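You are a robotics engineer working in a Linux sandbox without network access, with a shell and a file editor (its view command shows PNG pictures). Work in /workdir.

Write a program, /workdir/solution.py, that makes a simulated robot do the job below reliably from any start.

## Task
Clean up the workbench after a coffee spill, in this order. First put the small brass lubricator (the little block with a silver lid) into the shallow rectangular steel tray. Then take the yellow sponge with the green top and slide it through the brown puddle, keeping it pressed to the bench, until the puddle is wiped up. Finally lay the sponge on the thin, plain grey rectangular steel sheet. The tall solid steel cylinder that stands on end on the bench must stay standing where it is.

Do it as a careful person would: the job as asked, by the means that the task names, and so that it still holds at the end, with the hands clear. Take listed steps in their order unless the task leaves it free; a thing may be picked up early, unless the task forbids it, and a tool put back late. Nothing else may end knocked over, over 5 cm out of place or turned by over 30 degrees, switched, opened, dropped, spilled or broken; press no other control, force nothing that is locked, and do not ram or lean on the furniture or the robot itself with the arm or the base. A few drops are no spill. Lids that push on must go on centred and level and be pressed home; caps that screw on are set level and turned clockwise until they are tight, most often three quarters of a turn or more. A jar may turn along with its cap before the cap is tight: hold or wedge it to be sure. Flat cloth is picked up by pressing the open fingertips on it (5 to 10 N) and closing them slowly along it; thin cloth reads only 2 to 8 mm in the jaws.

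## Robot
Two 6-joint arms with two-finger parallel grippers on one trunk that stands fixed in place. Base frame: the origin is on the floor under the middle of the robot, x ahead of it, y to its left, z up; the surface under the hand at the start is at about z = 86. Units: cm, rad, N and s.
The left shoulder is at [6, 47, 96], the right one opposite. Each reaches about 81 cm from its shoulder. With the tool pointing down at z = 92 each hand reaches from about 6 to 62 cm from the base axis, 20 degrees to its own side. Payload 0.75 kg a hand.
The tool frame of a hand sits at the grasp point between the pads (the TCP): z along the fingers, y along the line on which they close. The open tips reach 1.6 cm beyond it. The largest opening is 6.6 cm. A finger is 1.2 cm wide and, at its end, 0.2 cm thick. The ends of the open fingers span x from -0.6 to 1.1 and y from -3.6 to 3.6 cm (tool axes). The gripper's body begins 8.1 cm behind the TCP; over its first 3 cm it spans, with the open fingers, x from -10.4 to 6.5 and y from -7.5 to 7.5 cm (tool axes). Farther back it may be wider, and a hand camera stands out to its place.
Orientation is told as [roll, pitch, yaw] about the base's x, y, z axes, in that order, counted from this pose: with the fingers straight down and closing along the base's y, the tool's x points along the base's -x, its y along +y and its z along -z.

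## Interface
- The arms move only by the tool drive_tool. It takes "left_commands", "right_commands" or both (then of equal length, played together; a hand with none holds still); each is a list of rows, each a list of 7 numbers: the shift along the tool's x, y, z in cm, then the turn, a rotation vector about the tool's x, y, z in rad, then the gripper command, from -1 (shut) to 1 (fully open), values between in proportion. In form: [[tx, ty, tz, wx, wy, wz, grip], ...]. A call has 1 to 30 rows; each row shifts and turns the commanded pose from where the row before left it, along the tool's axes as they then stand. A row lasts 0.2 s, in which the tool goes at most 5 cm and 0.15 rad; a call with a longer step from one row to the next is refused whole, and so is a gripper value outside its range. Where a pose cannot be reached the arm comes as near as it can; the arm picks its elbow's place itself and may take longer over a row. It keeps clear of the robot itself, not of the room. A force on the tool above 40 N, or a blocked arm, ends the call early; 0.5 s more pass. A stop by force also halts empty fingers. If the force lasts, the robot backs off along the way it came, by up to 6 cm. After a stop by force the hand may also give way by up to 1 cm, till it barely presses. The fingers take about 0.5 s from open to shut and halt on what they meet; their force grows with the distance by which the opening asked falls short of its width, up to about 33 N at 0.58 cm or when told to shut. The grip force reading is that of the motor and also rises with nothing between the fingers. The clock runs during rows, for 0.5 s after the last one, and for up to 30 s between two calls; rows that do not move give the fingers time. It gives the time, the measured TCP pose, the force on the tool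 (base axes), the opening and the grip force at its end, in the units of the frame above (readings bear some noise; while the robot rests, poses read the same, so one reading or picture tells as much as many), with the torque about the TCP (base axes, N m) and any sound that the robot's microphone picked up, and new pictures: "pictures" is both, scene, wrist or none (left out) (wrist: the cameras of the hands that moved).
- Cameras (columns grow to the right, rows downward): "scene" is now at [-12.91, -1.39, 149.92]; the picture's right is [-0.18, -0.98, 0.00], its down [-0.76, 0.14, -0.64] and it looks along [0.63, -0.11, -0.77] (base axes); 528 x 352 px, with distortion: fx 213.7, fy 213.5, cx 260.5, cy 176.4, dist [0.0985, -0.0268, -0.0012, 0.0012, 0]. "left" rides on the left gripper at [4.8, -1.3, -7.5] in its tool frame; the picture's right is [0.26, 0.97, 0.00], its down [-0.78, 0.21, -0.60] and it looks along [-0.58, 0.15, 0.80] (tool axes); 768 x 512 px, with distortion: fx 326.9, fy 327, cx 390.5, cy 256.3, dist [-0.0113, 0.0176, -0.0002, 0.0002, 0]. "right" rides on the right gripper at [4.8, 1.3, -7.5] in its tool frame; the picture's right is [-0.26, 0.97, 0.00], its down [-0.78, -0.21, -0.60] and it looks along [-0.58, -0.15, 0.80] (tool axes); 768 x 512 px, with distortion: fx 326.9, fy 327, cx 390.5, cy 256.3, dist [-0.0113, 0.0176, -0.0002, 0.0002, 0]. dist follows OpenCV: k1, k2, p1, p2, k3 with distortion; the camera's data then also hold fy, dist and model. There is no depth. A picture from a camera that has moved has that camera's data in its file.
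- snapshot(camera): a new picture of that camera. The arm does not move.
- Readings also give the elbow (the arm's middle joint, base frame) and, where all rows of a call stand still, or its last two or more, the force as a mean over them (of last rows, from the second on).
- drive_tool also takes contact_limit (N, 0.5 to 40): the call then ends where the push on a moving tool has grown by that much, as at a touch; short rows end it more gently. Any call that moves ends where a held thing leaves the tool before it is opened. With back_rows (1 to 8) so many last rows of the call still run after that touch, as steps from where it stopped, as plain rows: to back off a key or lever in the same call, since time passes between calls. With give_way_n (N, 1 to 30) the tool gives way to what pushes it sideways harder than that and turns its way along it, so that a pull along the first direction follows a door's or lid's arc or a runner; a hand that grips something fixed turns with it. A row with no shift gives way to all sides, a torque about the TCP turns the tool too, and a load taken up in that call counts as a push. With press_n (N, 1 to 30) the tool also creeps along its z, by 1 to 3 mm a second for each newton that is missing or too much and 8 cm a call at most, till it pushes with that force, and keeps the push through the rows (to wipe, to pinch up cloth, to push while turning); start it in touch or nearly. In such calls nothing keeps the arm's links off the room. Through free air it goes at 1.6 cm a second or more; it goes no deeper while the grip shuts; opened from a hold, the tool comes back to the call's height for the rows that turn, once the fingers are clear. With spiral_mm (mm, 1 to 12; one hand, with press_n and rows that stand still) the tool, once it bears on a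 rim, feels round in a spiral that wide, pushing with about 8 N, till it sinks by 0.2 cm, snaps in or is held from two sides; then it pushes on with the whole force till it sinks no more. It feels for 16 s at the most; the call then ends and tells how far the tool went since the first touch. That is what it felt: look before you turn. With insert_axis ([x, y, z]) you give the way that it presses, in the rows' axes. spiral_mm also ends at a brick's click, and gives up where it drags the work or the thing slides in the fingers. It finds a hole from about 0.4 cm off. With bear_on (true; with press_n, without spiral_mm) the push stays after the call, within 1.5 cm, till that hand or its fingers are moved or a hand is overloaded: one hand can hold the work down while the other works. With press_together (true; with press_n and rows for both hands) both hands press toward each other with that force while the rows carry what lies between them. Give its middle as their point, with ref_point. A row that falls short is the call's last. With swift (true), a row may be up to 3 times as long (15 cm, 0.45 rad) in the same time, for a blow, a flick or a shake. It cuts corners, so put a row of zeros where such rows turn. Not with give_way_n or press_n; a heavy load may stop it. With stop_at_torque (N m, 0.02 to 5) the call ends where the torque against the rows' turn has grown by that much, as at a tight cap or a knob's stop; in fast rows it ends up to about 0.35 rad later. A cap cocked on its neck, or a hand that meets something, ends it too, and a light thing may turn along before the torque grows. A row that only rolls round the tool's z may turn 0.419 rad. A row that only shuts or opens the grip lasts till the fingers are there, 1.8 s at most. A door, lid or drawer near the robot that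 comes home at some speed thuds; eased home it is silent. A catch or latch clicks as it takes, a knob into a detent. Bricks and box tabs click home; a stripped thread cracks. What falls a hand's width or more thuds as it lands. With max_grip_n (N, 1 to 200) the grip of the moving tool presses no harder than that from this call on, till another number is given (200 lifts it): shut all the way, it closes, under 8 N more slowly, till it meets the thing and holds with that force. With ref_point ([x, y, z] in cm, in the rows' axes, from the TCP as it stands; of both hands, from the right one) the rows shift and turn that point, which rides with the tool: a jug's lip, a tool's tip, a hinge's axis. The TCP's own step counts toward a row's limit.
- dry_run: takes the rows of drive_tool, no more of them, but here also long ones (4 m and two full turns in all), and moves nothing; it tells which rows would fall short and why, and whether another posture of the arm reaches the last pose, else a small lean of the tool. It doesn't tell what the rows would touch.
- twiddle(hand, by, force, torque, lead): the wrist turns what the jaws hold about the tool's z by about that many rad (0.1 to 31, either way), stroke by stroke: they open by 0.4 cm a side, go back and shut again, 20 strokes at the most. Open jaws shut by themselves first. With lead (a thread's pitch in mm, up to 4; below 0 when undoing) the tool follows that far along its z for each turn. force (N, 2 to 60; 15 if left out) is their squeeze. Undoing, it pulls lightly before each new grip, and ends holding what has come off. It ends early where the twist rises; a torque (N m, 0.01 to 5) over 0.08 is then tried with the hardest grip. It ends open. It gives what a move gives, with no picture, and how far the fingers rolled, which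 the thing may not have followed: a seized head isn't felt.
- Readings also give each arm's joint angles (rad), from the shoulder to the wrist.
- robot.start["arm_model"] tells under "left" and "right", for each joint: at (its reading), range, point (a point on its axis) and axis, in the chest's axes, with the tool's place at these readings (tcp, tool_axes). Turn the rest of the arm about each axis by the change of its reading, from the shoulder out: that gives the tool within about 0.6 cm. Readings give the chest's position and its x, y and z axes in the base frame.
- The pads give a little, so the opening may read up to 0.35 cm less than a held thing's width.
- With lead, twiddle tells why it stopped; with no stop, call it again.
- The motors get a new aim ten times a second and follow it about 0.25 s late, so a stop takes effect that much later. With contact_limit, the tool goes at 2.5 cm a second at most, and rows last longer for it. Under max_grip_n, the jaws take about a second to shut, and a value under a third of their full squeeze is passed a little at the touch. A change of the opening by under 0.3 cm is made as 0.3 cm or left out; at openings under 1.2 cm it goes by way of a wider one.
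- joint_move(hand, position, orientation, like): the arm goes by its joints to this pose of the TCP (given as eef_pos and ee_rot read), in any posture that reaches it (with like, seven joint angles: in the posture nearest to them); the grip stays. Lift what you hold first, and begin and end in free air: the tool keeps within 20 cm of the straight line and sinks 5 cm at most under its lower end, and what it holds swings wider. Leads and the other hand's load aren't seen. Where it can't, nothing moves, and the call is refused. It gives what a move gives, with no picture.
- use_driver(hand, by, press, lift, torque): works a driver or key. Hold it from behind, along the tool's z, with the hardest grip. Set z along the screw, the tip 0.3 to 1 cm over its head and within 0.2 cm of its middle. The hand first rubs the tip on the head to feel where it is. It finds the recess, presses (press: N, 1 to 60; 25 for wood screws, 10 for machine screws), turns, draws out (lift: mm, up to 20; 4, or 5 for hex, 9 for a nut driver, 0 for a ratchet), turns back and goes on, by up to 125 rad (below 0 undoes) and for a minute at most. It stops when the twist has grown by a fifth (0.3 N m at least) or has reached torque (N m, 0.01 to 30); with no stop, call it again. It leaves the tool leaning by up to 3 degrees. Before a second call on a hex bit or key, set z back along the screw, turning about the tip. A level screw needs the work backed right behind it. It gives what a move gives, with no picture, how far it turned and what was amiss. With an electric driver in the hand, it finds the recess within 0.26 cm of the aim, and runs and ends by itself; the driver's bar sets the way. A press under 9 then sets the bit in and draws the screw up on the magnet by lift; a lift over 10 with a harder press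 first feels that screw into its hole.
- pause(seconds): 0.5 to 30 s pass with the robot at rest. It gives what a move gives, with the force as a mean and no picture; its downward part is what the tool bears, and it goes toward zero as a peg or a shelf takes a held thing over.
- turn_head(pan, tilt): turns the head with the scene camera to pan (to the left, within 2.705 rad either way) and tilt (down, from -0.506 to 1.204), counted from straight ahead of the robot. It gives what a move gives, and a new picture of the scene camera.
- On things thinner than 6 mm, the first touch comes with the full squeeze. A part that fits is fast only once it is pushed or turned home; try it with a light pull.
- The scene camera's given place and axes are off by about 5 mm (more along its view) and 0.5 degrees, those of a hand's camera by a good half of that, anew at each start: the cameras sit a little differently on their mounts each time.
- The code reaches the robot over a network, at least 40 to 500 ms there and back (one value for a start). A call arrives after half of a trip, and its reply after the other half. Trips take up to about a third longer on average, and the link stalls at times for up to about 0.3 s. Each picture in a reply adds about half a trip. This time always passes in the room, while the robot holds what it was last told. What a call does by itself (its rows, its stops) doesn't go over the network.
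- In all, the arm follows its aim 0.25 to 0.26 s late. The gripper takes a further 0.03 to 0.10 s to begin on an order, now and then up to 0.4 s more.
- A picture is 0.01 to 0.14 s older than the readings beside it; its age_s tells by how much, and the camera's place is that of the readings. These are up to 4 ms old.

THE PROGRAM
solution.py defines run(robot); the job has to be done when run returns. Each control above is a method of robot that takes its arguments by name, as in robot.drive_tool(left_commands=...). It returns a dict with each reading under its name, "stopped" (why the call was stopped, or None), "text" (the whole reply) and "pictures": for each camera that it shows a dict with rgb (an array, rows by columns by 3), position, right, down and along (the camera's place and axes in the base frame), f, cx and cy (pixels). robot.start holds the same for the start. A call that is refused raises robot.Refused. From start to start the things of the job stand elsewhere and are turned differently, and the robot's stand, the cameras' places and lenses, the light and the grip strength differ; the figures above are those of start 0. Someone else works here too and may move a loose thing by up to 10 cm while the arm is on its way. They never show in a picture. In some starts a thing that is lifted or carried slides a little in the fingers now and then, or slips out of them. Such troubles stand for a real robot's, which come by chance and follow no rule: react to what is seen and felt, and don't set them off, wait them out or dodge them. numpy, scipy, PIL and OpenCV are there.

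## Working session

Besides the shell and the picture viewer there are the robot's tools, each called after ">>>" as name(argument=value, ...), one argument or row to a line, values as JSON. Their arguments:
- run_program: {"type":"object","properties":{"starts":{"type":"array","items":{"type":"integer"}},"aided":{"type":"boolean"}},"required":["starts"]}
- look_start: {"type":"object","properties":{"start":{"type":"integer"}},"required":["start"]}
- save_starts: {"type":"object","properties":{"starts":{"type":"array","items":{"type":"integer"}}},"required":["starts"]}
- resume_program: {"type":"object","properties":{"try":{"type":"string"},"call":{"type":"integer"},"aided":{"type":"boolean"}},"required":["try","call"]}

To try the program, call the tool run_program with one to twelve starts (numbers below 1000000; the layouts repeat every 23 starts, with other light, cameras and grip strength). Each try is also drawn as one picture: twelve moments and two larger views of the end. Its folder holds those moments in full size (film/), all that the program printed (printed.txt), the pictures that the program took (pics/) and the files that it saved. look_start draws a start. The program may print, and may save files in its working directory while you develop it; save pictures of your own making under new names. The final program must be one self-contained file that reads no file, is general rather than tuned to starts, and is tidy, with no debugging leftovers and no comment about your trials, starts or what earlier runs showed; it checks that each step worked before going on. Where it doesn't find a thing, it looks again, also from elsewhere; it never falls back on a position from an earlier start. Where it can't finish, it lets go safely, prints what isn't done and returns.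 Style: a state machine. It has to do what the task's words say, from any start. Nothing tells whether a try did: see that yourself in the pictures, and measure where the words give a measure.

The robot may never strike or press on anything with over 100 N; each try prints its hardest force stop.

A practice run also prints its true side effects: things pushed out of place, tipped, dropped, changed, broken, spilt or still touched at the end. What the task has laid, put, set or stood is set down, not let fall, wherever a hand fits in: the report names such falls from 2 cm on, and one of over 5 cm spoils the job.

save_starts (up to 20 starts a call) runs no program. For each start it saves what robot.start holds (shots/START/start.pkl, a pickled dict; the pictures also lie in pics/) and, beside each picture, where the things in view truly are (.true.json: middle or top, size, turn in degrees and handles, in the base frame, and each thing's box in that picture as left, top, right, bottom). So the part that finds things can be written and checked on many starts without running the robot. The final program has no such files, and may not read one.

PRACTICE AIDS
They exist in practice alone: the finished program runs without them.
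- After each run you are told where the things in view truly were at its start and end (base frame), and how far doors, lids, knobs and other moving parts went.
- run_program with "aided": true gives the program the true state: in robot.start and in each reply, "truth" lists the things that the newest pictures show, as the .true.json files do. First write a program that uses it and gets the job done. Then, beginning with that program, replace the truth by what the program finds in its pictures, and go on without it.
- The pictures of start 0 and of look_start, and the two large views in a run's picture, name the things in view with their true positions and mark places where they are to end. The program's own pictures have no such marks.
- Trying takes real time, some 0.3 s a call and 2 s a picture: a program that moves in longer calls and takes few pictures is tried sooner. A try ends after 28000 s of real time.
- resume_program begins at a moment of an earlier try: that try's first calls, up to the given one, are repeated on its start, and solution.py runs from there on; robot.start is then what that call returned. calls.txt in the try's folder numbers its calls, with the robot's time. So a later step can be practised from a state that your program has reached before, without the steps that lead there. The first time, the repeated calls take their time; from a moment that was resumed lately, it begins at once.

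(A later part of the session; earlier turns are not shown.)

```bash
cd /workdir && cat src/c_find.py
```

```text
# ---------------------------------------------------------------- finding things

STEEL, SHAFT = (-0.22, 0.32), (-0.03, 0.05, -0.45)
GREEN, GREEN_SHEEN, YELLOW = (-0.63, 0.0), (-0.33, 0.04), (-0.11, -0.27)
TABLE = bench_grid((18, -70), (80, 62), 0.5)


class Slab:
    """A rectangular thing: its size, the heights between which it shows its colours, and those colours."""

    def __init__(self, length, width, low, high, *colours):
        self.half, self.low, self.high, self.colours = np.array([length, width]) / 2, BENCH + low, BENCH + high, colours


TRAY, SHEET = Slab(15, 10, 2.2, 2.2, STEEL), Slab(16, 11, 0, 0.3, STEEL)
SPONGE = Slab(9.4, 6.4, 2.6, 3.2, GREEN, GREEN_SHEEN)
TRAY_FLOOR = BENCH + 0.4
BILLET_RADIUS, BILLET_TOP = 2.0, BENCH + 14


class Found:
    """Where a thing is: its middle, the bearing of its long side, and how well the picture bears that out."""

    def __init__(self, centre, yaw, score, face="top"):
        self.centre, self.yaw, self.score, self.face = np.array(centre, float), float(yaw), float(score), face

    def local(self, points):
        return ((np.asarray(points, float) - self.centre) @ spin([0, 0, self.yaw]))[..., :2]

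    def outside(self, points, half):
        """Distance of points from the outline; below zero within it."""
        excess = np.abs(self.local(points)) - half
        return np.linalg.norm(np.maximum(excess, 0), axis=-1) + np.minimum(excess.max(-1), 0)


def patch_of(x, y, z, step):
    return bench_grid((x[0], y[0]), (x[1] + 1e-6, y[1] + 1e-6), step, z).reshape(-1, 3)


def lay_out(rows, points):
    """Model points (x, y, height) for each row (x, y, yaw), or for one found thing."""
    if isinstance(rows, Found):
        return lay_out(np.array([[*rows.centre[:2], rows.yaw]]), points)[0]
    cos, sin = np.cos(rows[:, 2:3]), np.sin(rows[:, 2:3])
    x, y, z = np.moveaxis(points, -1, 0)
    return np.stack([rows[:, :1] + cos * x - sin * y, rows[:, 1:2] + sin * x + cos * y, z + 0 * cos], -1)


def peaks(response, grid, count, spacing):
    response, found = response.copy(), []
    for _ in range(count):
        index = np.unravel_index(response.argmax(), response.shape)
        found.append((grid[index], float(response[index]), index))
        response[np.linalg.norm(grid[..., :2] - grid[index][:2], axis=-1) < spacing] = -9
    return found


def likeness(view, *colours):
    """One at these colours, zero at the bench's and at any other."""
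    gaps = [np.linalg.norm(view.tints[..., :2] - colour, axis=-1) / np.linalg.norm(colour) for colour in np.float32(colours)]
    return np.clip(1.25 - 1.4 * np.min(gaps, 0), 0, 1)


def fit_slab(view, slab, guess):
    """Fit the outline of a rectangular thing to the edges of its colour; from close by, its height as well."""
    image = likeness(view, *slab.colours)
    normals = np.repeat([[0, 1, 0], [0, -1, 0], [1, 0, 0], [-1, 0, 0]], [14, 14, 9, 9], axis=0)
    along = np.concatenate([np.linspace(-0.78, 0.78, count) for count in (14, 14, 9, 9)])[:, None]
    edge = (normals + along * np.abs(normals[:, [1, 0, 2]])) * [*slab.half, 0]
    facing = (guess.local(view.position) - edge[:, :2]) * normals[:, :2]
    edge[:, 2] = np.where(facing.sum(1) > 0, slab.low, slab.high)
    pixel = np.linalg.norm(view.position - guess.centre) / view.matrix[0, 0]
    sight = (guess.centre - view.position) / (guess.centre - view.position)[2]

    def contrast(rows, width):
        inner, outer = (view.project(lay_out(rows, edge + way * normals) + rows[:, 3:, None] * sight)
                        for way in (-width, width))
        seen = lookup(view.clear, inner) * lookup(view.clear, outer)
        return (lookup(image, inner) - lookup(image, outer)) * seen, seen

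    steps = np.array([0.5, 0.5, 0.06, 0.4 if view.height < 20 else 0])
    best, _ = climb(lambda rows, scale: contrast(rows, max(1.5 * pixel, 0.5 * scale))[0].mean(1),
                    [*guess.centre[:2], guess.yaw, 0], steps, 6, span=2)
    edges, seen = contrast(best[None], 1.5 * pixel + 0.1)
    return Found(at(best, slab.high) + best[3] * sight, best[2], edges.sum() / max(seen.sum(), 0.6 * seen.size))


def find_slabs(view, slab, count=1):
    """The likeliest places of a rectangular thing anywhere in the picture."""
    grid = TABLE + [0, 0, (slab.low + slab.high) / 2 - BENCH]
    top = view.sample(likeness(view, *slab.colours), grid)
    patch = bench_grid((-11, -11), (11.1, 11.1), 0.5)
    yaws = np.arange(0, np.pi, np.pi / 24)
    responses = []
    for yaw in yaws:
        gap = Found((0, 0, 0), yaw, 0).outside(patch, slab.half)
        inner, ring = gap < 0, (gap > 0.5) & (gap < 2)
        responses.append(cv2.filter2D(top, -1, inner / inner.sum() - ring / ring.sum()))
    responses = np.array(responses)
    return [fit_slab(view, slab, Found(point, yaws[responses[(np.s_[:], *index)].argmax()], value))
            for point, value, index in peaks(responses.max(0), grid, count, 10) if value > 0.45]


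def track_slab(view, slab, last):
    """Find a rectangular thing again, where it was or a hand's breadth from there."""
    fits = [fit_slab(view, slab, last)] + find_slabs(view, slab, 2)
    best = max((fit for fit in fits if apart(fit.centre, last.centre) < 14), key=lambda fit: fit.score)
    return best if best.score > 0.35 else None


def moved_slab(view, slab, last):
    """The place of a partly hidden thing: the known one, unless it clearly shows somewhere else."""
    found = track_slab(view, slab, last)
    return found if found and found.score > 0.55 and apart(found.centre, last.centre) > 2 else last


def find_sponge(view):
    """The sponge, with the face that is up. On its side, its green face looks to the right of its yaw."""
    green, yellow = (likeness(view, colour) * view.clear for colour in (GREEN, YELLOW))
    grid, half = TABLE + 2.5 * UP, np.array([*SPONGE.half, 1.6])
    fits = []
    for spot, value, _ in peaks(cv2.blur(view.sample(green + yellow, grid), (13, 13)), grid, 2, 12):
        probes = bench_grid(spot[:2] - 11, spot[:2] + 11, 0.45, spot[2])
        probes = probes[view.sees(probes)]
        greens, yellows = view.sample(green, probes), view.sample(yellow, probes)

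        def overlap(rows, _, roll, height):
            axes = Rotation.from_euler("ZX", np.c_[rows[:, 2], np.full(len(rows), roll)]).as_matrix()
            eye = (view.position - np.c_[rows[:, :2], np.full(len(rows), height)])[:, None] @ axes
            rays = (probes - view.position) @ axes + 1e-9
            enter, leave = (-eye - np.sign(rays) * half) / rays, (-eye + np.sign(rays) * half) / rays
            enter = enter.max(-1)
            hit = enter < leave.min(-1)
            shared = (hit * np.where(eye[..., 2] + enter * rays[..., 2] > 1.0, greens, yellows)).sum(1)
            return shared / (hit.sum(1) + (greens + yellows).sum() - shared)

        for face, roll, height in (("top", 0, 1.6), ("side", np.pi / 2, 3.2), ("bottom", np.pi, 1.6)) * (value > 0.3):
            score = functools.partial(overlap, roll=roll, height=BENCH + height)
            rows = np.array([[*view.drop(spot, BENCH + height)[:2], yaw] for yaw in np.arange(24) * np.pi / 12])
            best, top = climb(score, rows[score(rows, 1).argmax()], np.array([0.6, 0.6, 0.12]), 3, span=2)
            fits.append(Found(at(best, BENCH + 2 * height), best[2], top, face))
    return max((fit for fit in fits if fit.score > 0.5), key=lambda fit: fit.score, default=None)


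def find_steel(view):
    """The tray and the sheet, each or None. The sheet is evenly lit, while the tray's walls shade its inside."""
    inside = patch_of((-6.9, 6.9), (-4.6, 4.6), BENCH + 0.6, 0.4)
    trays, sheets = [], []
    for thing in find_slabs(view, SHEET, 3):
        if view.sample(view.tints[..., 2], lay_out(thing, inside)).std() < 0.06:
            sheets.append(thing)
        else:
            trays.append(fit_slab(view, TRAY, thing))
    return [max((thing for thing in kind if thing.score > 0.4), key=lambda thing: thing.score, default=None)
            for kind in (trays, sheets)]


def find_billet(view):
    """The standing cylinder: a light steel top on a dull shaft that is darker than the bench round its foot."""
    steel, light = likeness(view, STEEL), view.tints[..., 2]
    dull = np.exp(-(((view.tints - np.float32(SHAFT)) / np.float32([0.12, 0.2, 0.22])) ** 2).sum(-1))
    ring = np.array([flat(angle) for angle in np.arange(8) * np.pi / 4])
    heights = np.linspace(BENCH + 0.7, BILLET_TOP - 3, 8)[:, None] * UP

    def score(rows, _):
        foot = np.c_[rows, np.zeros(len(rows))][:, None]
        away = (foot - view.position) * [1, 1, 0]
        away /= np.linalg.norm(away, axis=-1, keepdims=True)
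        across = np.cross(UP, away)

        def step(inner, outer):
            rise = view.sample(light, foot + outer) - view.sample(light, foot + inner)
            return np.tanh(np.maximum(rise, -rise - 0.25) / 0.3).mean(1)

        outline = sum(step(heights[:5] + 1.4 * way, heights[:5] + 2.6 * way) for way in (across, -across))
        outline += step(heights[0] - 2 * away, BENCH * UP - 2.8 * away)
        shaft = sum(view.sample(dull, foot + heights + gap * across).mean(1) for gap in (-1.2, 0, 1.2)) / 3
        lid = view.sample(steel, foot + BILLET_TOP * UP + 1.3 * ring).mean(1)
        return shaft * (0.3 + outline) / 3.3 * (0.2 + 0.8 * lid)

    spots = TABLE[TABLE[..., 0] < 72][:, :2]
    best, top = climb(score, spots[score(spots, 1).argmax()], 0.25, 2)
    return Found(at(best, BENCH), 0, top) if top > 0.3 else None


def fit_lid(view, near, floor):
    """The upright lubricator by the two silver plates of its lid; its yaw points to the brighter one."""
    steel, z = likeness(view, STEEL), floor + 3
    plates = [patch_of(x, (-0.8, 0.8), z, 0.2) for x in ((-1.15, -0.75), (-0.05, 0.35))]
    gap = patch_of((-0.4, -0.4), (-0.8, 0.8), z, 0.2)
    border = np.concatenate([patch_of((x, x), (-0.8, 0.8), z, 0.2) for x in (-1.6, 0.8)]
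                            + [patch_of((-1.2, 0.4), (y, y), z, 0.2) for y in (-1.25, 1.25)])

    def mean(image, rows, points):
        return view.sample(image, lay_out(rows, points)).mean(1)

    def score(rows, _):
        lid = np.minimum(*(mean(steel, rows, plate) for plate in plates))
        return lid - 0.4 * mean(steel, rows, gap) - 0.8 * mean(steel, rows, border)

    rows = np.array([[*(near + 0.4 * flat(yaw))[:2], yaw] for yaw in np.arange(12) * np.pi / 12])
    fits = [climb(score, row, np.array([0.15, 0.15, 0.12]), 3, span=2) for row in rows[np.argsort(-score(rows, 1))[:4]]]
    best, top = max(fits, key=lambda fit: fit[1])
    if np.subtract(*(mean(view.tints[..., 2], best[None], plate) for plate in plates)) > 0:
        best = np.array([*(best - 0.8 * flat(best[2]))[:2], best[2] + np.pi])
    return Found(at(best, floor + 1.5), best[2], top)


def find_lid(view, near, radius, floor=BENCH):
    grid = bench_grid(near[:2] - radius - 2, near[:2] + radius + 2, 0.2, floor + 3)
    steel = view.sample(likeness(view, STEEL) * view.clear, grid)
    response = 1.5 * cv2.blur(steel, (9, 9)) - 2 * cv2.blur(steel, (21, 21))
    fits = [fit_lid(view, point, floor) for point, value, _ in peaks(response, grid, 5, 2) if value > 0.15]
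    return max(fits, key=lambda fit: fit.score, default=None)


def find_block(view, near, radius):
    found = find_lid(view, near, radius)
    return found if found and found.score > 0.52 else None


def brass_in_tray(view, tray):
    """Whether a lump of brass, with steel all round it, shows through the tray's opening."""
    grid = bench_grid(tray.centre[:2] - 12, tray.centre[:2] + 12, 0.2, TRAY.high)
    warmth = view.sample(view.tints[..., 0] - view.tints[..., 1], grid)
    brass = ((warmth > -0.2) & view.sees(grid) & (tray.outside(grid, TRAY.half) < -0.6)).astype(np.uint8)
    _, labels, stats, middles = cv2.connectedComponentsWithStats(cv2.morphologyEx(brass, cv2.MORPH_CLOSE, np.ones((5, 5))))
    return any(2.5 < area * 0.04 < 20 and tray.outside(grid[int(i), int(j)], TRAY.half) < -1.3
               for area, (j, i) in zip(stats[1:, cv2.CC_STAT_AREA], middles[1:]))


def block_candidates(view, count=4):
    """Small dark things on bare bench, those with a silver top first."""
    light = view.sample(view.tints[..., 2], TABLE + UP)
    warmth = view.sample(view.tints[..., 0] - view.tints[..., 1], TABLE + UP)
    lid = cv2.blur(view.sample(likeness(view, STEEL), TABLE + 3 * UP), (3, 3))
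    patch = np.linalg.norm(bench_grid((-5, -5), (5.1, 5.1), 0.5)[..., :2], axis=-1)
    ring = ((patch > 3) & (patch < 4.5)).astype(np.float32)
    bare = cv2.filter2D(((light > -0.35) & (np.abs(warmth) < 0.2)).astype(np.float32), -1, ring / ring.sum())
    dark = np.clip(-cv2.blur(light, (3, 3)), 0, 0.6)
    response = (dark + 0.5 * lid) * bare ** 2 * (TABLE[..., 0] < 66) * (np.abs(TABLE[..., 1]) < 45)
    return [Found(point, 0, value) for point, value, _ in peaks(response, TABLE + 1.5 * UP, count, 5) if value > 0.25]


def wetness(view, points):
    """One where coffee stands, less where only a film is left; shadows and grey stains give zero."""
    tints = view.sample(view.tints, points)
    return np.minimum((tints[..., 0] - 0.02) / 0.2, -tints[..., 2] / 0.35) * view.sees(points)


def find_puddle(view):
    """Points of the bench that the puddle covers, or None."""
    grid = bench_grid((20, -45), (68, 45), 0.4)
    wet = cv2.morphologyEx((wetness(view, grid) > 0.45).astype(np.uint8), cv2.MORPH_CLOSE, np.ones((3, 3)))
    count, labels, stats, _ = cv2.connectedComponentsWithStats(wet)
    areas = stats[1:, cv2.CC_STAT_AREA] * 0.16
    return grid[labels == 1 + areas.argmax()] if count > 1 and areas.max() > 15 else None


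def remains(view, puddle):
    """What is still wet where the puddle was, or None."""
    grid = bench_grid(puddle.min(0)[:2] - 3, puddle.max(0)[:2] + 3, 0.3)
    wet = (wetness(view, grid) > 0.3) & within(grid, puddle, 1.5)
    return grid[wet] if wet.sum() * 0.09 > 0.4 else None


def within(grid, points, radius):
    return cKDTree(np.reshape(points, (-1, 3))[:, :2]).query(grid[..., :2])[0] < radius


def room_map(mask):
    """For each cell of TABLE, the distance to the nearest marked one; below zero within the marked ones."""
    mask = mask.astype(np.uint8)
    return 0.5 * (cv2.distanceTransform(1 - mask, cv2.DIST_L2, 5) - cv2.distanceTransform(mask, cv2.DIST_L2, 5))


def room_at(room, points):
    cells = (np.asarray(points)[..., :2] - TABLE[0, 0, :2]) / 0.5
    return lookup(room, np.clip(cells, 0, np.array(room.shape) - 1)[..., ::-1])


def clutter(view):
    """Cells of TABLE that are not bare bench, and among them those of dark machinery, which may stand tall."""
    tints = view.sample(view.tints, TABLE)
    odd = (np.linalg.norm(tints[..., :2], axis=-1) > 0.2) | (tints[..., 2] < -0.6)
    dark = (tints[..., 2] < -0.3) & (tints[..., 1] - tints[..., 0] > 0.25)
    return odd, cv2.morphologyEx(dark.astype(np.uint8), cv2.MORPH_OPEN, np.ones((3, 3))) > 0
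```

```bash
cd /workdir && cat src/d_arm.py src/e_plan.py
```

```text
# ---------------------------------------------------------------- arms
# A pose is (x, y, z, heading, lean, side) of the point between the fingertips: the fingers point down and close
# across the heading, then swing forward by lean and to the left by side.

TIP = np.array([0.4, 0.0, 1.6])
UPPER_ARM, FOREARM, WRIST_TO_TIP = 30.6, 30.0, np.array([0.4, 0.0, 21.6])
JAWS = 6.6
RISKY = 10.0
FRICTION = np.array([3.0, 0.0, 0.0, 7.0, 2.7, 3.0, 3.0]) / 1000
FRICTION_PER_REACH = np.array([0, 0.38, 0, 0, 0, 0, 0]) / 1000
MOST_CHANGE = np.array([0.8, 0.8, 0.8, 0.03, 0.03, 0.03])


def pose_at(point, heading, lean=0.0, side=0.0):
    return np.array([*point, heading, lean, side], float)


def axes_of(poses):
    angles = np.asarray(poses)[..., [3, 5, 4]] * [1, 1, -1]
    turns = Rotation.from_euler("ZXY", angles.reshape(-1, 3)).as_matrix()
    return (turns @ TOOL_DOWN).reshape(angles.shape[:-1] + (3, 3))


def shifted(frame, change):
    """A (point, axes) pair after a change (shift, turn)."""
    return frame[0] + change[:3], spin(change[3:]) @ frame[1]


def offset(start, end):
    return np.r_[end[0] - start[0], rotvec(end[1] @ start[1].T)]


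def backed_off(poses, rise):
    """The same poses, drawn back along the fingers until they are this much higher."""
    fingers = axes_of(poses)[..., 2]
    return poses + np.concatenate([fingers * rise / fingers[..., 2:], 0 * fingers], -1)


def ahead(poses, distance):
    """The same poses, moved on along their heading."""
    poses = np.array(poses)
    poses[..., 0] += distance * np.cos(poses[..., 3])
    poses[..., 1] += distance * np.sin(poses[..., 3])
    return poses


def line(start, end, step):
    """Poses from start (left out) to end, no more than step apart and within a row's turn."""
    gap = end - start
    count = max(1, int(np.ceil(max(np.linalg.norm(gap[:3]) / step, np.abs(gap[3:]).sum() / 0.12))))
    return start + gap * np.arange(1, count + 1)[:, None] / count


def gripper_hull():
    rim = [(x, y) for x in np.linspace(-10.4, 6.5, 7) for y in np.linspace(-7.5, 7.5, 7) if abs(y) > 7 or abs(x + 2) > 8]
    body = [(x, y, z) for x, y in rim for z in (-8.1, -13)] + [(6.5, 0, -6.5)]
    fingers = [(x, y * way, z) for x, y, z in ((0.4, 3.6, 1.6), (2, 5, -2), (-1.5, 5, -2), (0, 6, -5)) for way in (-1, 1)]
    return np.array(body + fingers) - TIP


HULL = gripper_hull()


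class Room:
    """What the arms have to keep clear of. Until the cylinder is found, it may stand anywhere."""

    def __init__(self, billet=None, machinery=np.zeros(TABLE.shape[:2])):
        self.billet, self.machinery = billet, room_map(machinery)

    def billet_gap(self, points):
        above = points[..., 2] - BILLET_TOP
        if self.billet is None:
            return above + 2
        across = np.linalg.norm(points[..., :2] - self.billet.centre[:2], axis=-1) - BILLET_RADIUS
        return np.hypot(np.maximum(across, 0), np.maximum(above, 0)) + np.minimum(np.maximum(across, above), 0)

    def risk(self, shoulder, poses):
        """Zero for an easy pose, above RISKY for one that is out of reach or comes too close to something."""
        poses = np.asarray(poses).reshape(-1, 6)
        axes = axes_of(poses)
        wrist = poses[:, :3] - axes @ WRIST_TO_TIP
        span = wrist - shoulder
        length = np.linalg.norm(span, axis=1, keepdims=True)
        outward = span / length
        upward = UP - outward * outward[:, 2:]
        upward /= np.linalg.norm(upward, axis=1, keepdims=True)
        along = np.minimum((length ** 2 + UPPER_ARM ** 2 - FOREARM ** 2) / (2 * length), UPPER_ARM)
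        elbow = shoulder + along * outward + np.sqrt(UPPER_ARM ** 2 - along ** 2) * upward
        forearm = (wrist - elbow) / np.linalg.norm(wrist - elbow, axis=1, keepdims=True)
        bend = np.arccos(np.clip((forearm * axes[..., 2]).sum(1), -1, 1))
        roll = np.abs(poses[:, 3] - np.arctan2(span[:, 1], span[:, 0]))
        links = np.stack([elbow + share * (wrist - elbow) for share in np.linspace(0, 1, 11)]
                         + [wrist + reach * axes[..., 2] for reach in (3, 6)], 1)
        hull = poses[:, None, :3] + HULL @ axes.transpose(0, 2, 1)
        gap = np.minimum(self.billet_gap(hull).min(1), self.billet_gap(links).min(1) - 3.5)
        crowding = np.clip(np.minimum(2.5 - room_at(self.machinery, hull), BENCH + 13 - hull[..., 2]), 0, 4)
        lowest = hull[:, HULL[:, 2] < -8, 2].min(1)

        def ramp(value, easy, limit):
            return RISKY * np.maximum((value - easy) / (limit - easy), 0) ** 2

        return (ramp(length[:, 0], 56.5, 60.0) + ramp(length[:, 0], 24, 17) + ramp(bend, 1.95, 2.2) + ramp(bend, 0.5, 0.2)
                + ramp(roll, 1.3, 2.6) + ramp(gap, 6, 1) + ramp(lowest, BENCH + 4.5, BENCH + 3) + 2 * crowding.mean(1))


class Setback(Exception):
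    """A move ended early, or a step did not come out as planned."""


class Hand:
    """One arm. Its readings are corrected by `error`, which every look at the bench renews.

    The soft joints trail their command. `lead` is how far each is driven ahead to make up for its friction, and
    `sag` (shift, turn) is what then still lies between the aim and the hand."""

    def __init__(self, robot, name):
        self.robot, self.name, self.reply = robot, name, robot.start
        self.model = robot.start["arm_model"][name]
        self.shoulder = np.array([6.0, 47.0 if name == "left" else -47.0, 96.0])
        self.error, self.opening = np.zeros(6), JAWS
        self.views, self.ties = [], []
        self.start_afresh()
        tip, axes = self.reading()
        view = View(self.reply["pictures"][name], tip)
        self.mount = camera_mount([view], axes.T @ (view.position - tip) + TIP, axes.T @ view.axes) - TIP

    def start_afresh(self):
        self.aim = self.sent = self.reading()
        self.lead, self.sag = np.zeros(7), np.zeros(6)

    def reading(self):
        axes = Rotation.from_euler("xyz", self.reply[self.name + "_ee_rot"]).as_matrix() @ TOOL_DOWN
        return self.reply[self.name + "_eef_pos"] + axes @ TIP, axes

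    @property
    def width(self):
        return self.reply[self.name + "_gripper_width"]

    @property
    def squeeze(self):
        return self.reply[self.name + "_grasp_force"]

    def radial(self, point):
        return bearing(np.asarray(point)[:3] - self.shoulder)

    def pose(self):
        tip, axes = shifted(self.reading(), self.error)
        heading, side, lean = Rotation.from_matrix(axes @ TOOL_DOWN).as_euler("ZXY")
        return pose_at(tip, self.radial(tip) + wrap(heading - self.radial(tip)), -lean, side)

    def jacobian(self, angles):
        """How the fingertips shift and turn with each joint."""
        tip = self.model["tcp"] + TIP @ self.model["tool_axes"]
        points, axes = np.array([*self.model["point"], tip]), np.array(self.model["axis"])
        for k, change in enumerate(angles - self.model["at"]):
            turn = spin(axes[k] * change)
            points[k + 1:] = points[k] + (points[k + 1:] - points[k]) @ turn.T
            axes[k + 1:] = axes[k + 1:] @ turn.T
        return np.r_[np.cross(axes, points[-1] - points[:-1]).T, axes.T]

    def steps_to(self, tip, axes):
        """The rows, less their grip, that take the commanded pose there."""
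        now, steps = self.sent[1], []
        shift, turn = tip - axes @ TIP - (self.sent[0] - now @ TIP), rotvec(now.T @ axes)
        count = max(1, int(np.ceil(max(np.linalg.norm(shift) / 4.8, np.linalg.norm(turn) / 0.145))))
        for _ in range(count):
            steps.append([*(now.T @ shift / count).tolist(), *(turn / count).tolist()])
            now = now @ spin(turn / count)
        self.sent = tip, axes
        return steps

    def drive(self, steps, **options):
        rows = [step + [2 * self.opening / JAWS - 1] for step in steps]
        for first in range(0, len(rows), 30):
            self.reply = self.robot.drive_tool(**{self.name + "_commands": rows[first:first + 30]}, pictures="none",
                                               **options)
            trouble = self.reply["stopped"] or ("out of reach" if "out of reach" in self.reply["text"] else None)
            if trouble:
                self.start_afresh()
                raise Setback(f"the {self.name} arm stopped: {trouble}")

    def follow(self, poses):
        angles, steps = np.array(self.reply[self.name + "_joint angles"]), []
        for pose in poses:
            aim = shifted(shifted((pose[:3], axes_of(pose)), -self.error), self.sag)
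            jacobian = self.jacobian(angles)
            turns = np.linalg.pinv(jacobian, 1e-3) @ offset(self.aim, aim)
            friction = FRICTION + FRICTION_PER_REACH * apart(pose, self.shoulder)
            lead = np.clip(self.lead + 20 * turns, -friction, friction)
            if not steps and np.abs(lead - self.lead).max() > 0.004:
                steps += self.steps_to(*shifted(self.aim, jacobian @ lead))
            angles += turns
            steps += self.steps_to(*shifted(aim, self.jacobian(angles) @ lead))
            self.aim, self.lead = aim, lead
        self.drive(steps)
        self.sag += np.clip(0.75 * (offset(self.reading(), self.aim) - self.sag), -MOST_CHANGE, MOST_CHANGE)

    def grip(self, opening, force=200, rows=7):
        self.opening = opening
        self.drive([[0.0] * 6] * rows, max_grip_n=force)

    def route(self, room, goal, cruise, step):
        """The safest of some ways to a pose, each at least as high as cruise; low ones are preferred."""
        start, ways = self.pose(), []
        across = np.r_[np.cross(UP, flat(bearing(goal - start))), 0, 0, 0]
        for extra, detour in itertools.product((0, 3, 7, 13, 20), (0, 5, -5, 10, -10, 16, -16)):
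            first, last = (backed_off(end, max(0, cruise + extra - end[2])) for end in (start, goal))
            stops = [start, first, (first + last) / 2 + detour * across, last, goal]
            legs = [line(a, b, step) for a, b in zip(stops, stops[1:]) if np.abs(a - b).max() > 0.05]
            path = np.concatenate(legs + [goal[None]])
            ways.append((room.risk(self.shoulder, path).max() + 0.4 * extra + 0.05 * abs(detour), path))
        path = min(ways, key=lambda way: way[0])[1]
        if room.risk(self.shoulder, path).max() > 1.5 * max(RISKY, room.risk(self.shoulder, start)[0]):
            raise Setback(f"the {self.name} arm has no safe way there")
        return path

    def travel(self, room, goal, cruise):
        self.follow(self.route(room, goal, cruise, 3.5))

    def miss(self, goal):
        """How far the fingertips are from a pose: along its heading, across it, and in height."""
        return np.abs((goal - self.pose())[:3] @ spin([0, 0, goal[3]]))

    def settle(self, goal, tolerance=(0.3, 0.15, 0.3)):
        for _ in range(6):
            if (self.miss(goal) < tolerance).all() and np.abs(wrap(goal - self.pose())[3:]).max() < 0.02:
                return
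            self.follow([goal])

    def lower(self, goal, step=0.7, give=0.9):
        """Come straight down to a pose; False if something holds the hand back by give before it is there."""
        free = self.sag[2]
        for pose in [*line(backed_off(goal, self.pose()[2] - goal[2]), goal, step), goal, goal]:
            self.follow([pose])
            if free - self.sag[2] > give:
                return False
            if self.pose()[2] < goal[2] + 0.15:
                break
        return True

    def rise(self, height, step=1.5):
        """Draw the hand back along its fingers until it is this high."""
        start = self.pose()
        if height > start[2] + 0.2:
            self.glide(line(start, backed_off(start, height - start[2]), step), 1)

    def glide(self, path, stretch=3, give=np.inf):
        """Follow a path a few poses at a time and make up for the sag, but bear down by no more than give."""
        least = self.sag[2] - give
        for first in range(0, len(path), stretch):
            self.follow(path[first:first + stretch])
            self.sag[2] = max(self.sag[2], least)

    def glance(self):
        tip, axes = self.reading()
        view = View(self.robot.snapshot(camera=self.name)["pictures"][self.name], tip, tip + axes @ self.mount)
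        view.correct(self.error)
        return view

    def look(self, scene, afresh=False):
        """Take a picture and find the hand's true pose by matching the bench in it with earlier pictures."""
        view = self.glance()
        if afresh or not self.views:
            self.views, self.ties = [], []
            view.correct(np.zeros(6))
            turn_to_match(Ties(scene, view, 0.35, 0.2 * view.height + 1, 10))
        for reach, softness in ((1.5, 3), (0.7, 1.5)):
            ties = [Ties(scene, view, 0.3, max(reach, 1.2))]
            ties += [Ties(old, view, max(old.height, view.height) / 180, reach) for old in self.views[-2:]]
            adjust([view], ties, softness)
        if sum(tie.agreeing() for tie in ties) >= 10:
            self.views.append(view)
            self.ties += ties
            adjust(self.views, self.ties, 1.5)
            self.error = view.error.copy()
        view.correct(self.error)
        return view

# ---------------------------------------------------------------- choosing poses

CARRY = 4.0
LEANS = (0.0, 0.15, 0.3, 0.42, 0.55)
BLOCK_GRIP, SPONGE_GRIP = 1.0, 1.2
MOUTH, MOUTH_LEAN = 6.8, 0.3


def pose_grid(points, headings, leans, sides=(0.0,)):
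    return np.array([pose_at(*choice) for choice in itertools.product(points, headings, leans, sides)])


def fingertips(poses, opening):
    return poses[:, None, :3] + axes_of(poses)[:, None, :, 1] * np.array([[-1], [1]]) * (opening / 2 + 0.2)


def effort(room, hand, poses, rise=CARRY):
    """How awkward it is to come down to each of these poses."""
    risk = np.maximum(room.risk(hand.shoulder, poses), room.risk(hand.shoulder, backed_off(poses, rise)))
    return risk + 0.2 * (poses[:, 3] - hand.radial(poses[:, :3].mean(0))) ** 2 + poses[:, 4] ** 2 + 25 * poses[:, 5] ** 2


def easiest(poses, costs):
    if costs.min() > 1.5 * RISKY:
        raise Setback("the place is out of safe reach")
    return poses[costs.argmin()]


def matched(takes, take_costs, puts, put_costs):
    """The easiest way to take a thing, given that it has to be put down with the same lean."""
    return easiest(takes, take_costs + [put_costs[np.isclose(puts[:, 4], lean)].min() for lean in takes[:, 4]])


def viewpoint(room, hand, point, height):
    """A pose from which the hand's camera has this point well in front of the fingers."""
    poses = pose_grid([at(point, BENCH + height + extra) for extra in (0, 3)],
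                      hand.radial(point) + np.array([0, -0.5, 0.5]), (0.0, 0.2, 0.4, 0.6))
    poses[:, :3] -= [flat(pose[3]) * (pose[2] - BENCH) * (0.2 + 0.8 * pose[4]) for pose in poses]
    return easiest(poses, effort(room, hand, poses, 0) + 0.2 * (poses[:, 2] - BENCH - height))


def block_takes(room, hand, block, things):
    """Grips on the lubricator, across its flat sides rather than over its nipple, and with room for the fingers."""
    radial = hand.radial(block.centre)
    headings = radial + wrap(block.yaw + np.arange(4) * np.pi / 2 - radial)
    poses = pose_grid([block.centre], headings, LEANS, (0, -0.12, 0.12, -0.25, 0.25))
    poses = backed_off(poses, BLOCK_GRIP - 1.7) + [0, 0, 0.2, 0, 0, 0]
    cramped = np.clip(0.5 - room_at(things, fingertips(poses, 4.8)).min(1), 0, 1.5)
    return poses, effort(room, hand, poses) + 4 * np.sin(poses[:, 3] - block.yaw) ** 2 + 2 * cramped


def block_puts(room, hand, tray, leans):
    spots = lay_out(tray, patch_of((-3.5, 3.5), (-1, 1), TRAY_FLOOR + BLOCK_GRIP, 1))
    poses = pose_grid(spots, hand.radial(tray.centre) + np.arange(-1.6, 1.7, 0.2), leans, (0, -0.15, 0.15))
    return poses, effort(room, hand, poses) + 0.05 * (tray.local(poses[:, :3]) ** 2 @ [1, 4])


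def mouth(poses, distance=MOUTH):
    """Where the fingers stand before they slide in beside the sponge; with more lean the camera would be too low."""
    poses = ahead(poses, -distance)
    poses[..., 4] = MOUTH_LEAN
    return poses


def sponge_takes(room, hand, sponge, things):
    """Grips across the sponge's middle, with room to come at it from one end."""
    radial = hand.radial(sponge.centre)
    headings = radial + wrap(sponge.yaw + np.array([0, np.pi]) - radial)
    poses = pose_grid([at(sponge.centre, BENCH + SPONGE_GRIP)], headings, LEANS[2:])
    cramped = np.clip(1 - room_at(things, fingertips(mouth(poses), JAWS)).min(1), 0, 2)
    return poses, np.max([effort(room, hand, way) for way in (poses, mouth(poses, 0), mouth(poses))], 0) + cramped


def sponge_outline(grow=0.0):
    grid = np.array([(x, y, 0) for x in np.linspace(-1, 1, 9) for y in np.linspace(-1, 1, 7) if max(abs(x), abs(y)) == 1])
    return grid * [*(SPONGE.half + grow), 0]


def sponge_puts(room, hand, sheet, leans):
    """Places well within the sheet, from which the fingers can slide out backwards without going far beyond it."""
    spots = lay_out(sheet, patch_of((-3, 3), (-1.5, 1.5), SHEET.high + SPONGE_GRIP, 0.75))
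    poses = pose_grid(spots, hand.radial(sheet.centre) + np.arange(-1.6, 1.65, 0.1), leans)
    overhang = sheet.outside(lay_out(poses[:, [0, 1, 3]], sponge_outline()), SHEET.half).max(1)
    beyond = sheet.outside(fingertips(mouth(poses), JAWS), SHEET.half).max(1)
    return poses, (np.maximum(effort(room, hand, poses), effort(room, hand, mouth(poses)))
                   + 0.7 * np.maximum(overhang + 2.2, 0) ** 2 + 0.1 * np.maximum(beyond, 0) ** 2
                   + 0.05 * (sheet.local(poses[:, :3]) ** 2).sum(1))


def plan_wipe(room, hand, wet, things, lean, margin):
    """Sideways strokes that start beside the wet points, cover them all and keep the margin from other things."""
    middle, plans = at((wet.min(0) + wet.max(0)) / 2, BENCH + SPONGE_GRIP), []
    cells = patch_of((-13, 13), (-13, 13), 0, 0.5)
    for heading, way in itertools.product(hand.radial(middle) + np.arange(-1.5, 1.55, 0.15), (1, -1)):
        frame = spin([0, 0, heading])
        spots = ((wet - middle) @ frame)[:, :2]
        footprint = np.concatenate([sponge_outline(), sponge_outline(-1.6)]) @ frame.T
        free = cells[room_at(things, (middle + cells @ frame.T)[:, None] + footprint).min(1) > margin]
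        if not len(free):
            continue
        (near, right), (far, left) = spots.min(0), spots.max(0)
        spread = max(1.0, (far - near) / 2 - 2.2)
        stroke = np.arange(right - 4, left + 4.5, 1.0)
        wished = np.array([((near + far) / 2 + lane * spread, across, 0) for lane, order in ((0, way), (1, -way), (-1, way))
                           for across in stroke[::order]])
        stops = free[np.linalg.norm(wished[:, None] - free, axis=-1).argmin(1)]
        depth = (SPONGE.half - np.abs(spots[:, None] - np.unique(stops, axis=0)[:, :2])).min(-1)
        missed = np.maximum(1 - np.clip(depth, 0, 1.5).sum(1) / 6, 0)
        stops = pose_grid(middle + stops @ frame.T, [heading], [lean])
        path = np.concatenate([stops[:1]] + [line(a, b, 1.2) for a, b in zip(stops, stops[1:]) if (a != b).any()])
        scrape = max(0.0, margin - room_at(things, path[:, None, :3] + footprint).min())
        landed_on = (Found(path[0, :3], heading, 0).outside(wet, SPONGE.half) < 0).mean()
        cost = 30 * missed.mean() + 3 * missed.max() + 2 * landed_on + 3 * scrape + effort(room, hand, path, 0).max()
        plans.append((cost, path))
    if not plans:
        raise Setback("there is no room to wipe")
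    return min(plans, key=lambda plan: plan[0])[1]
```

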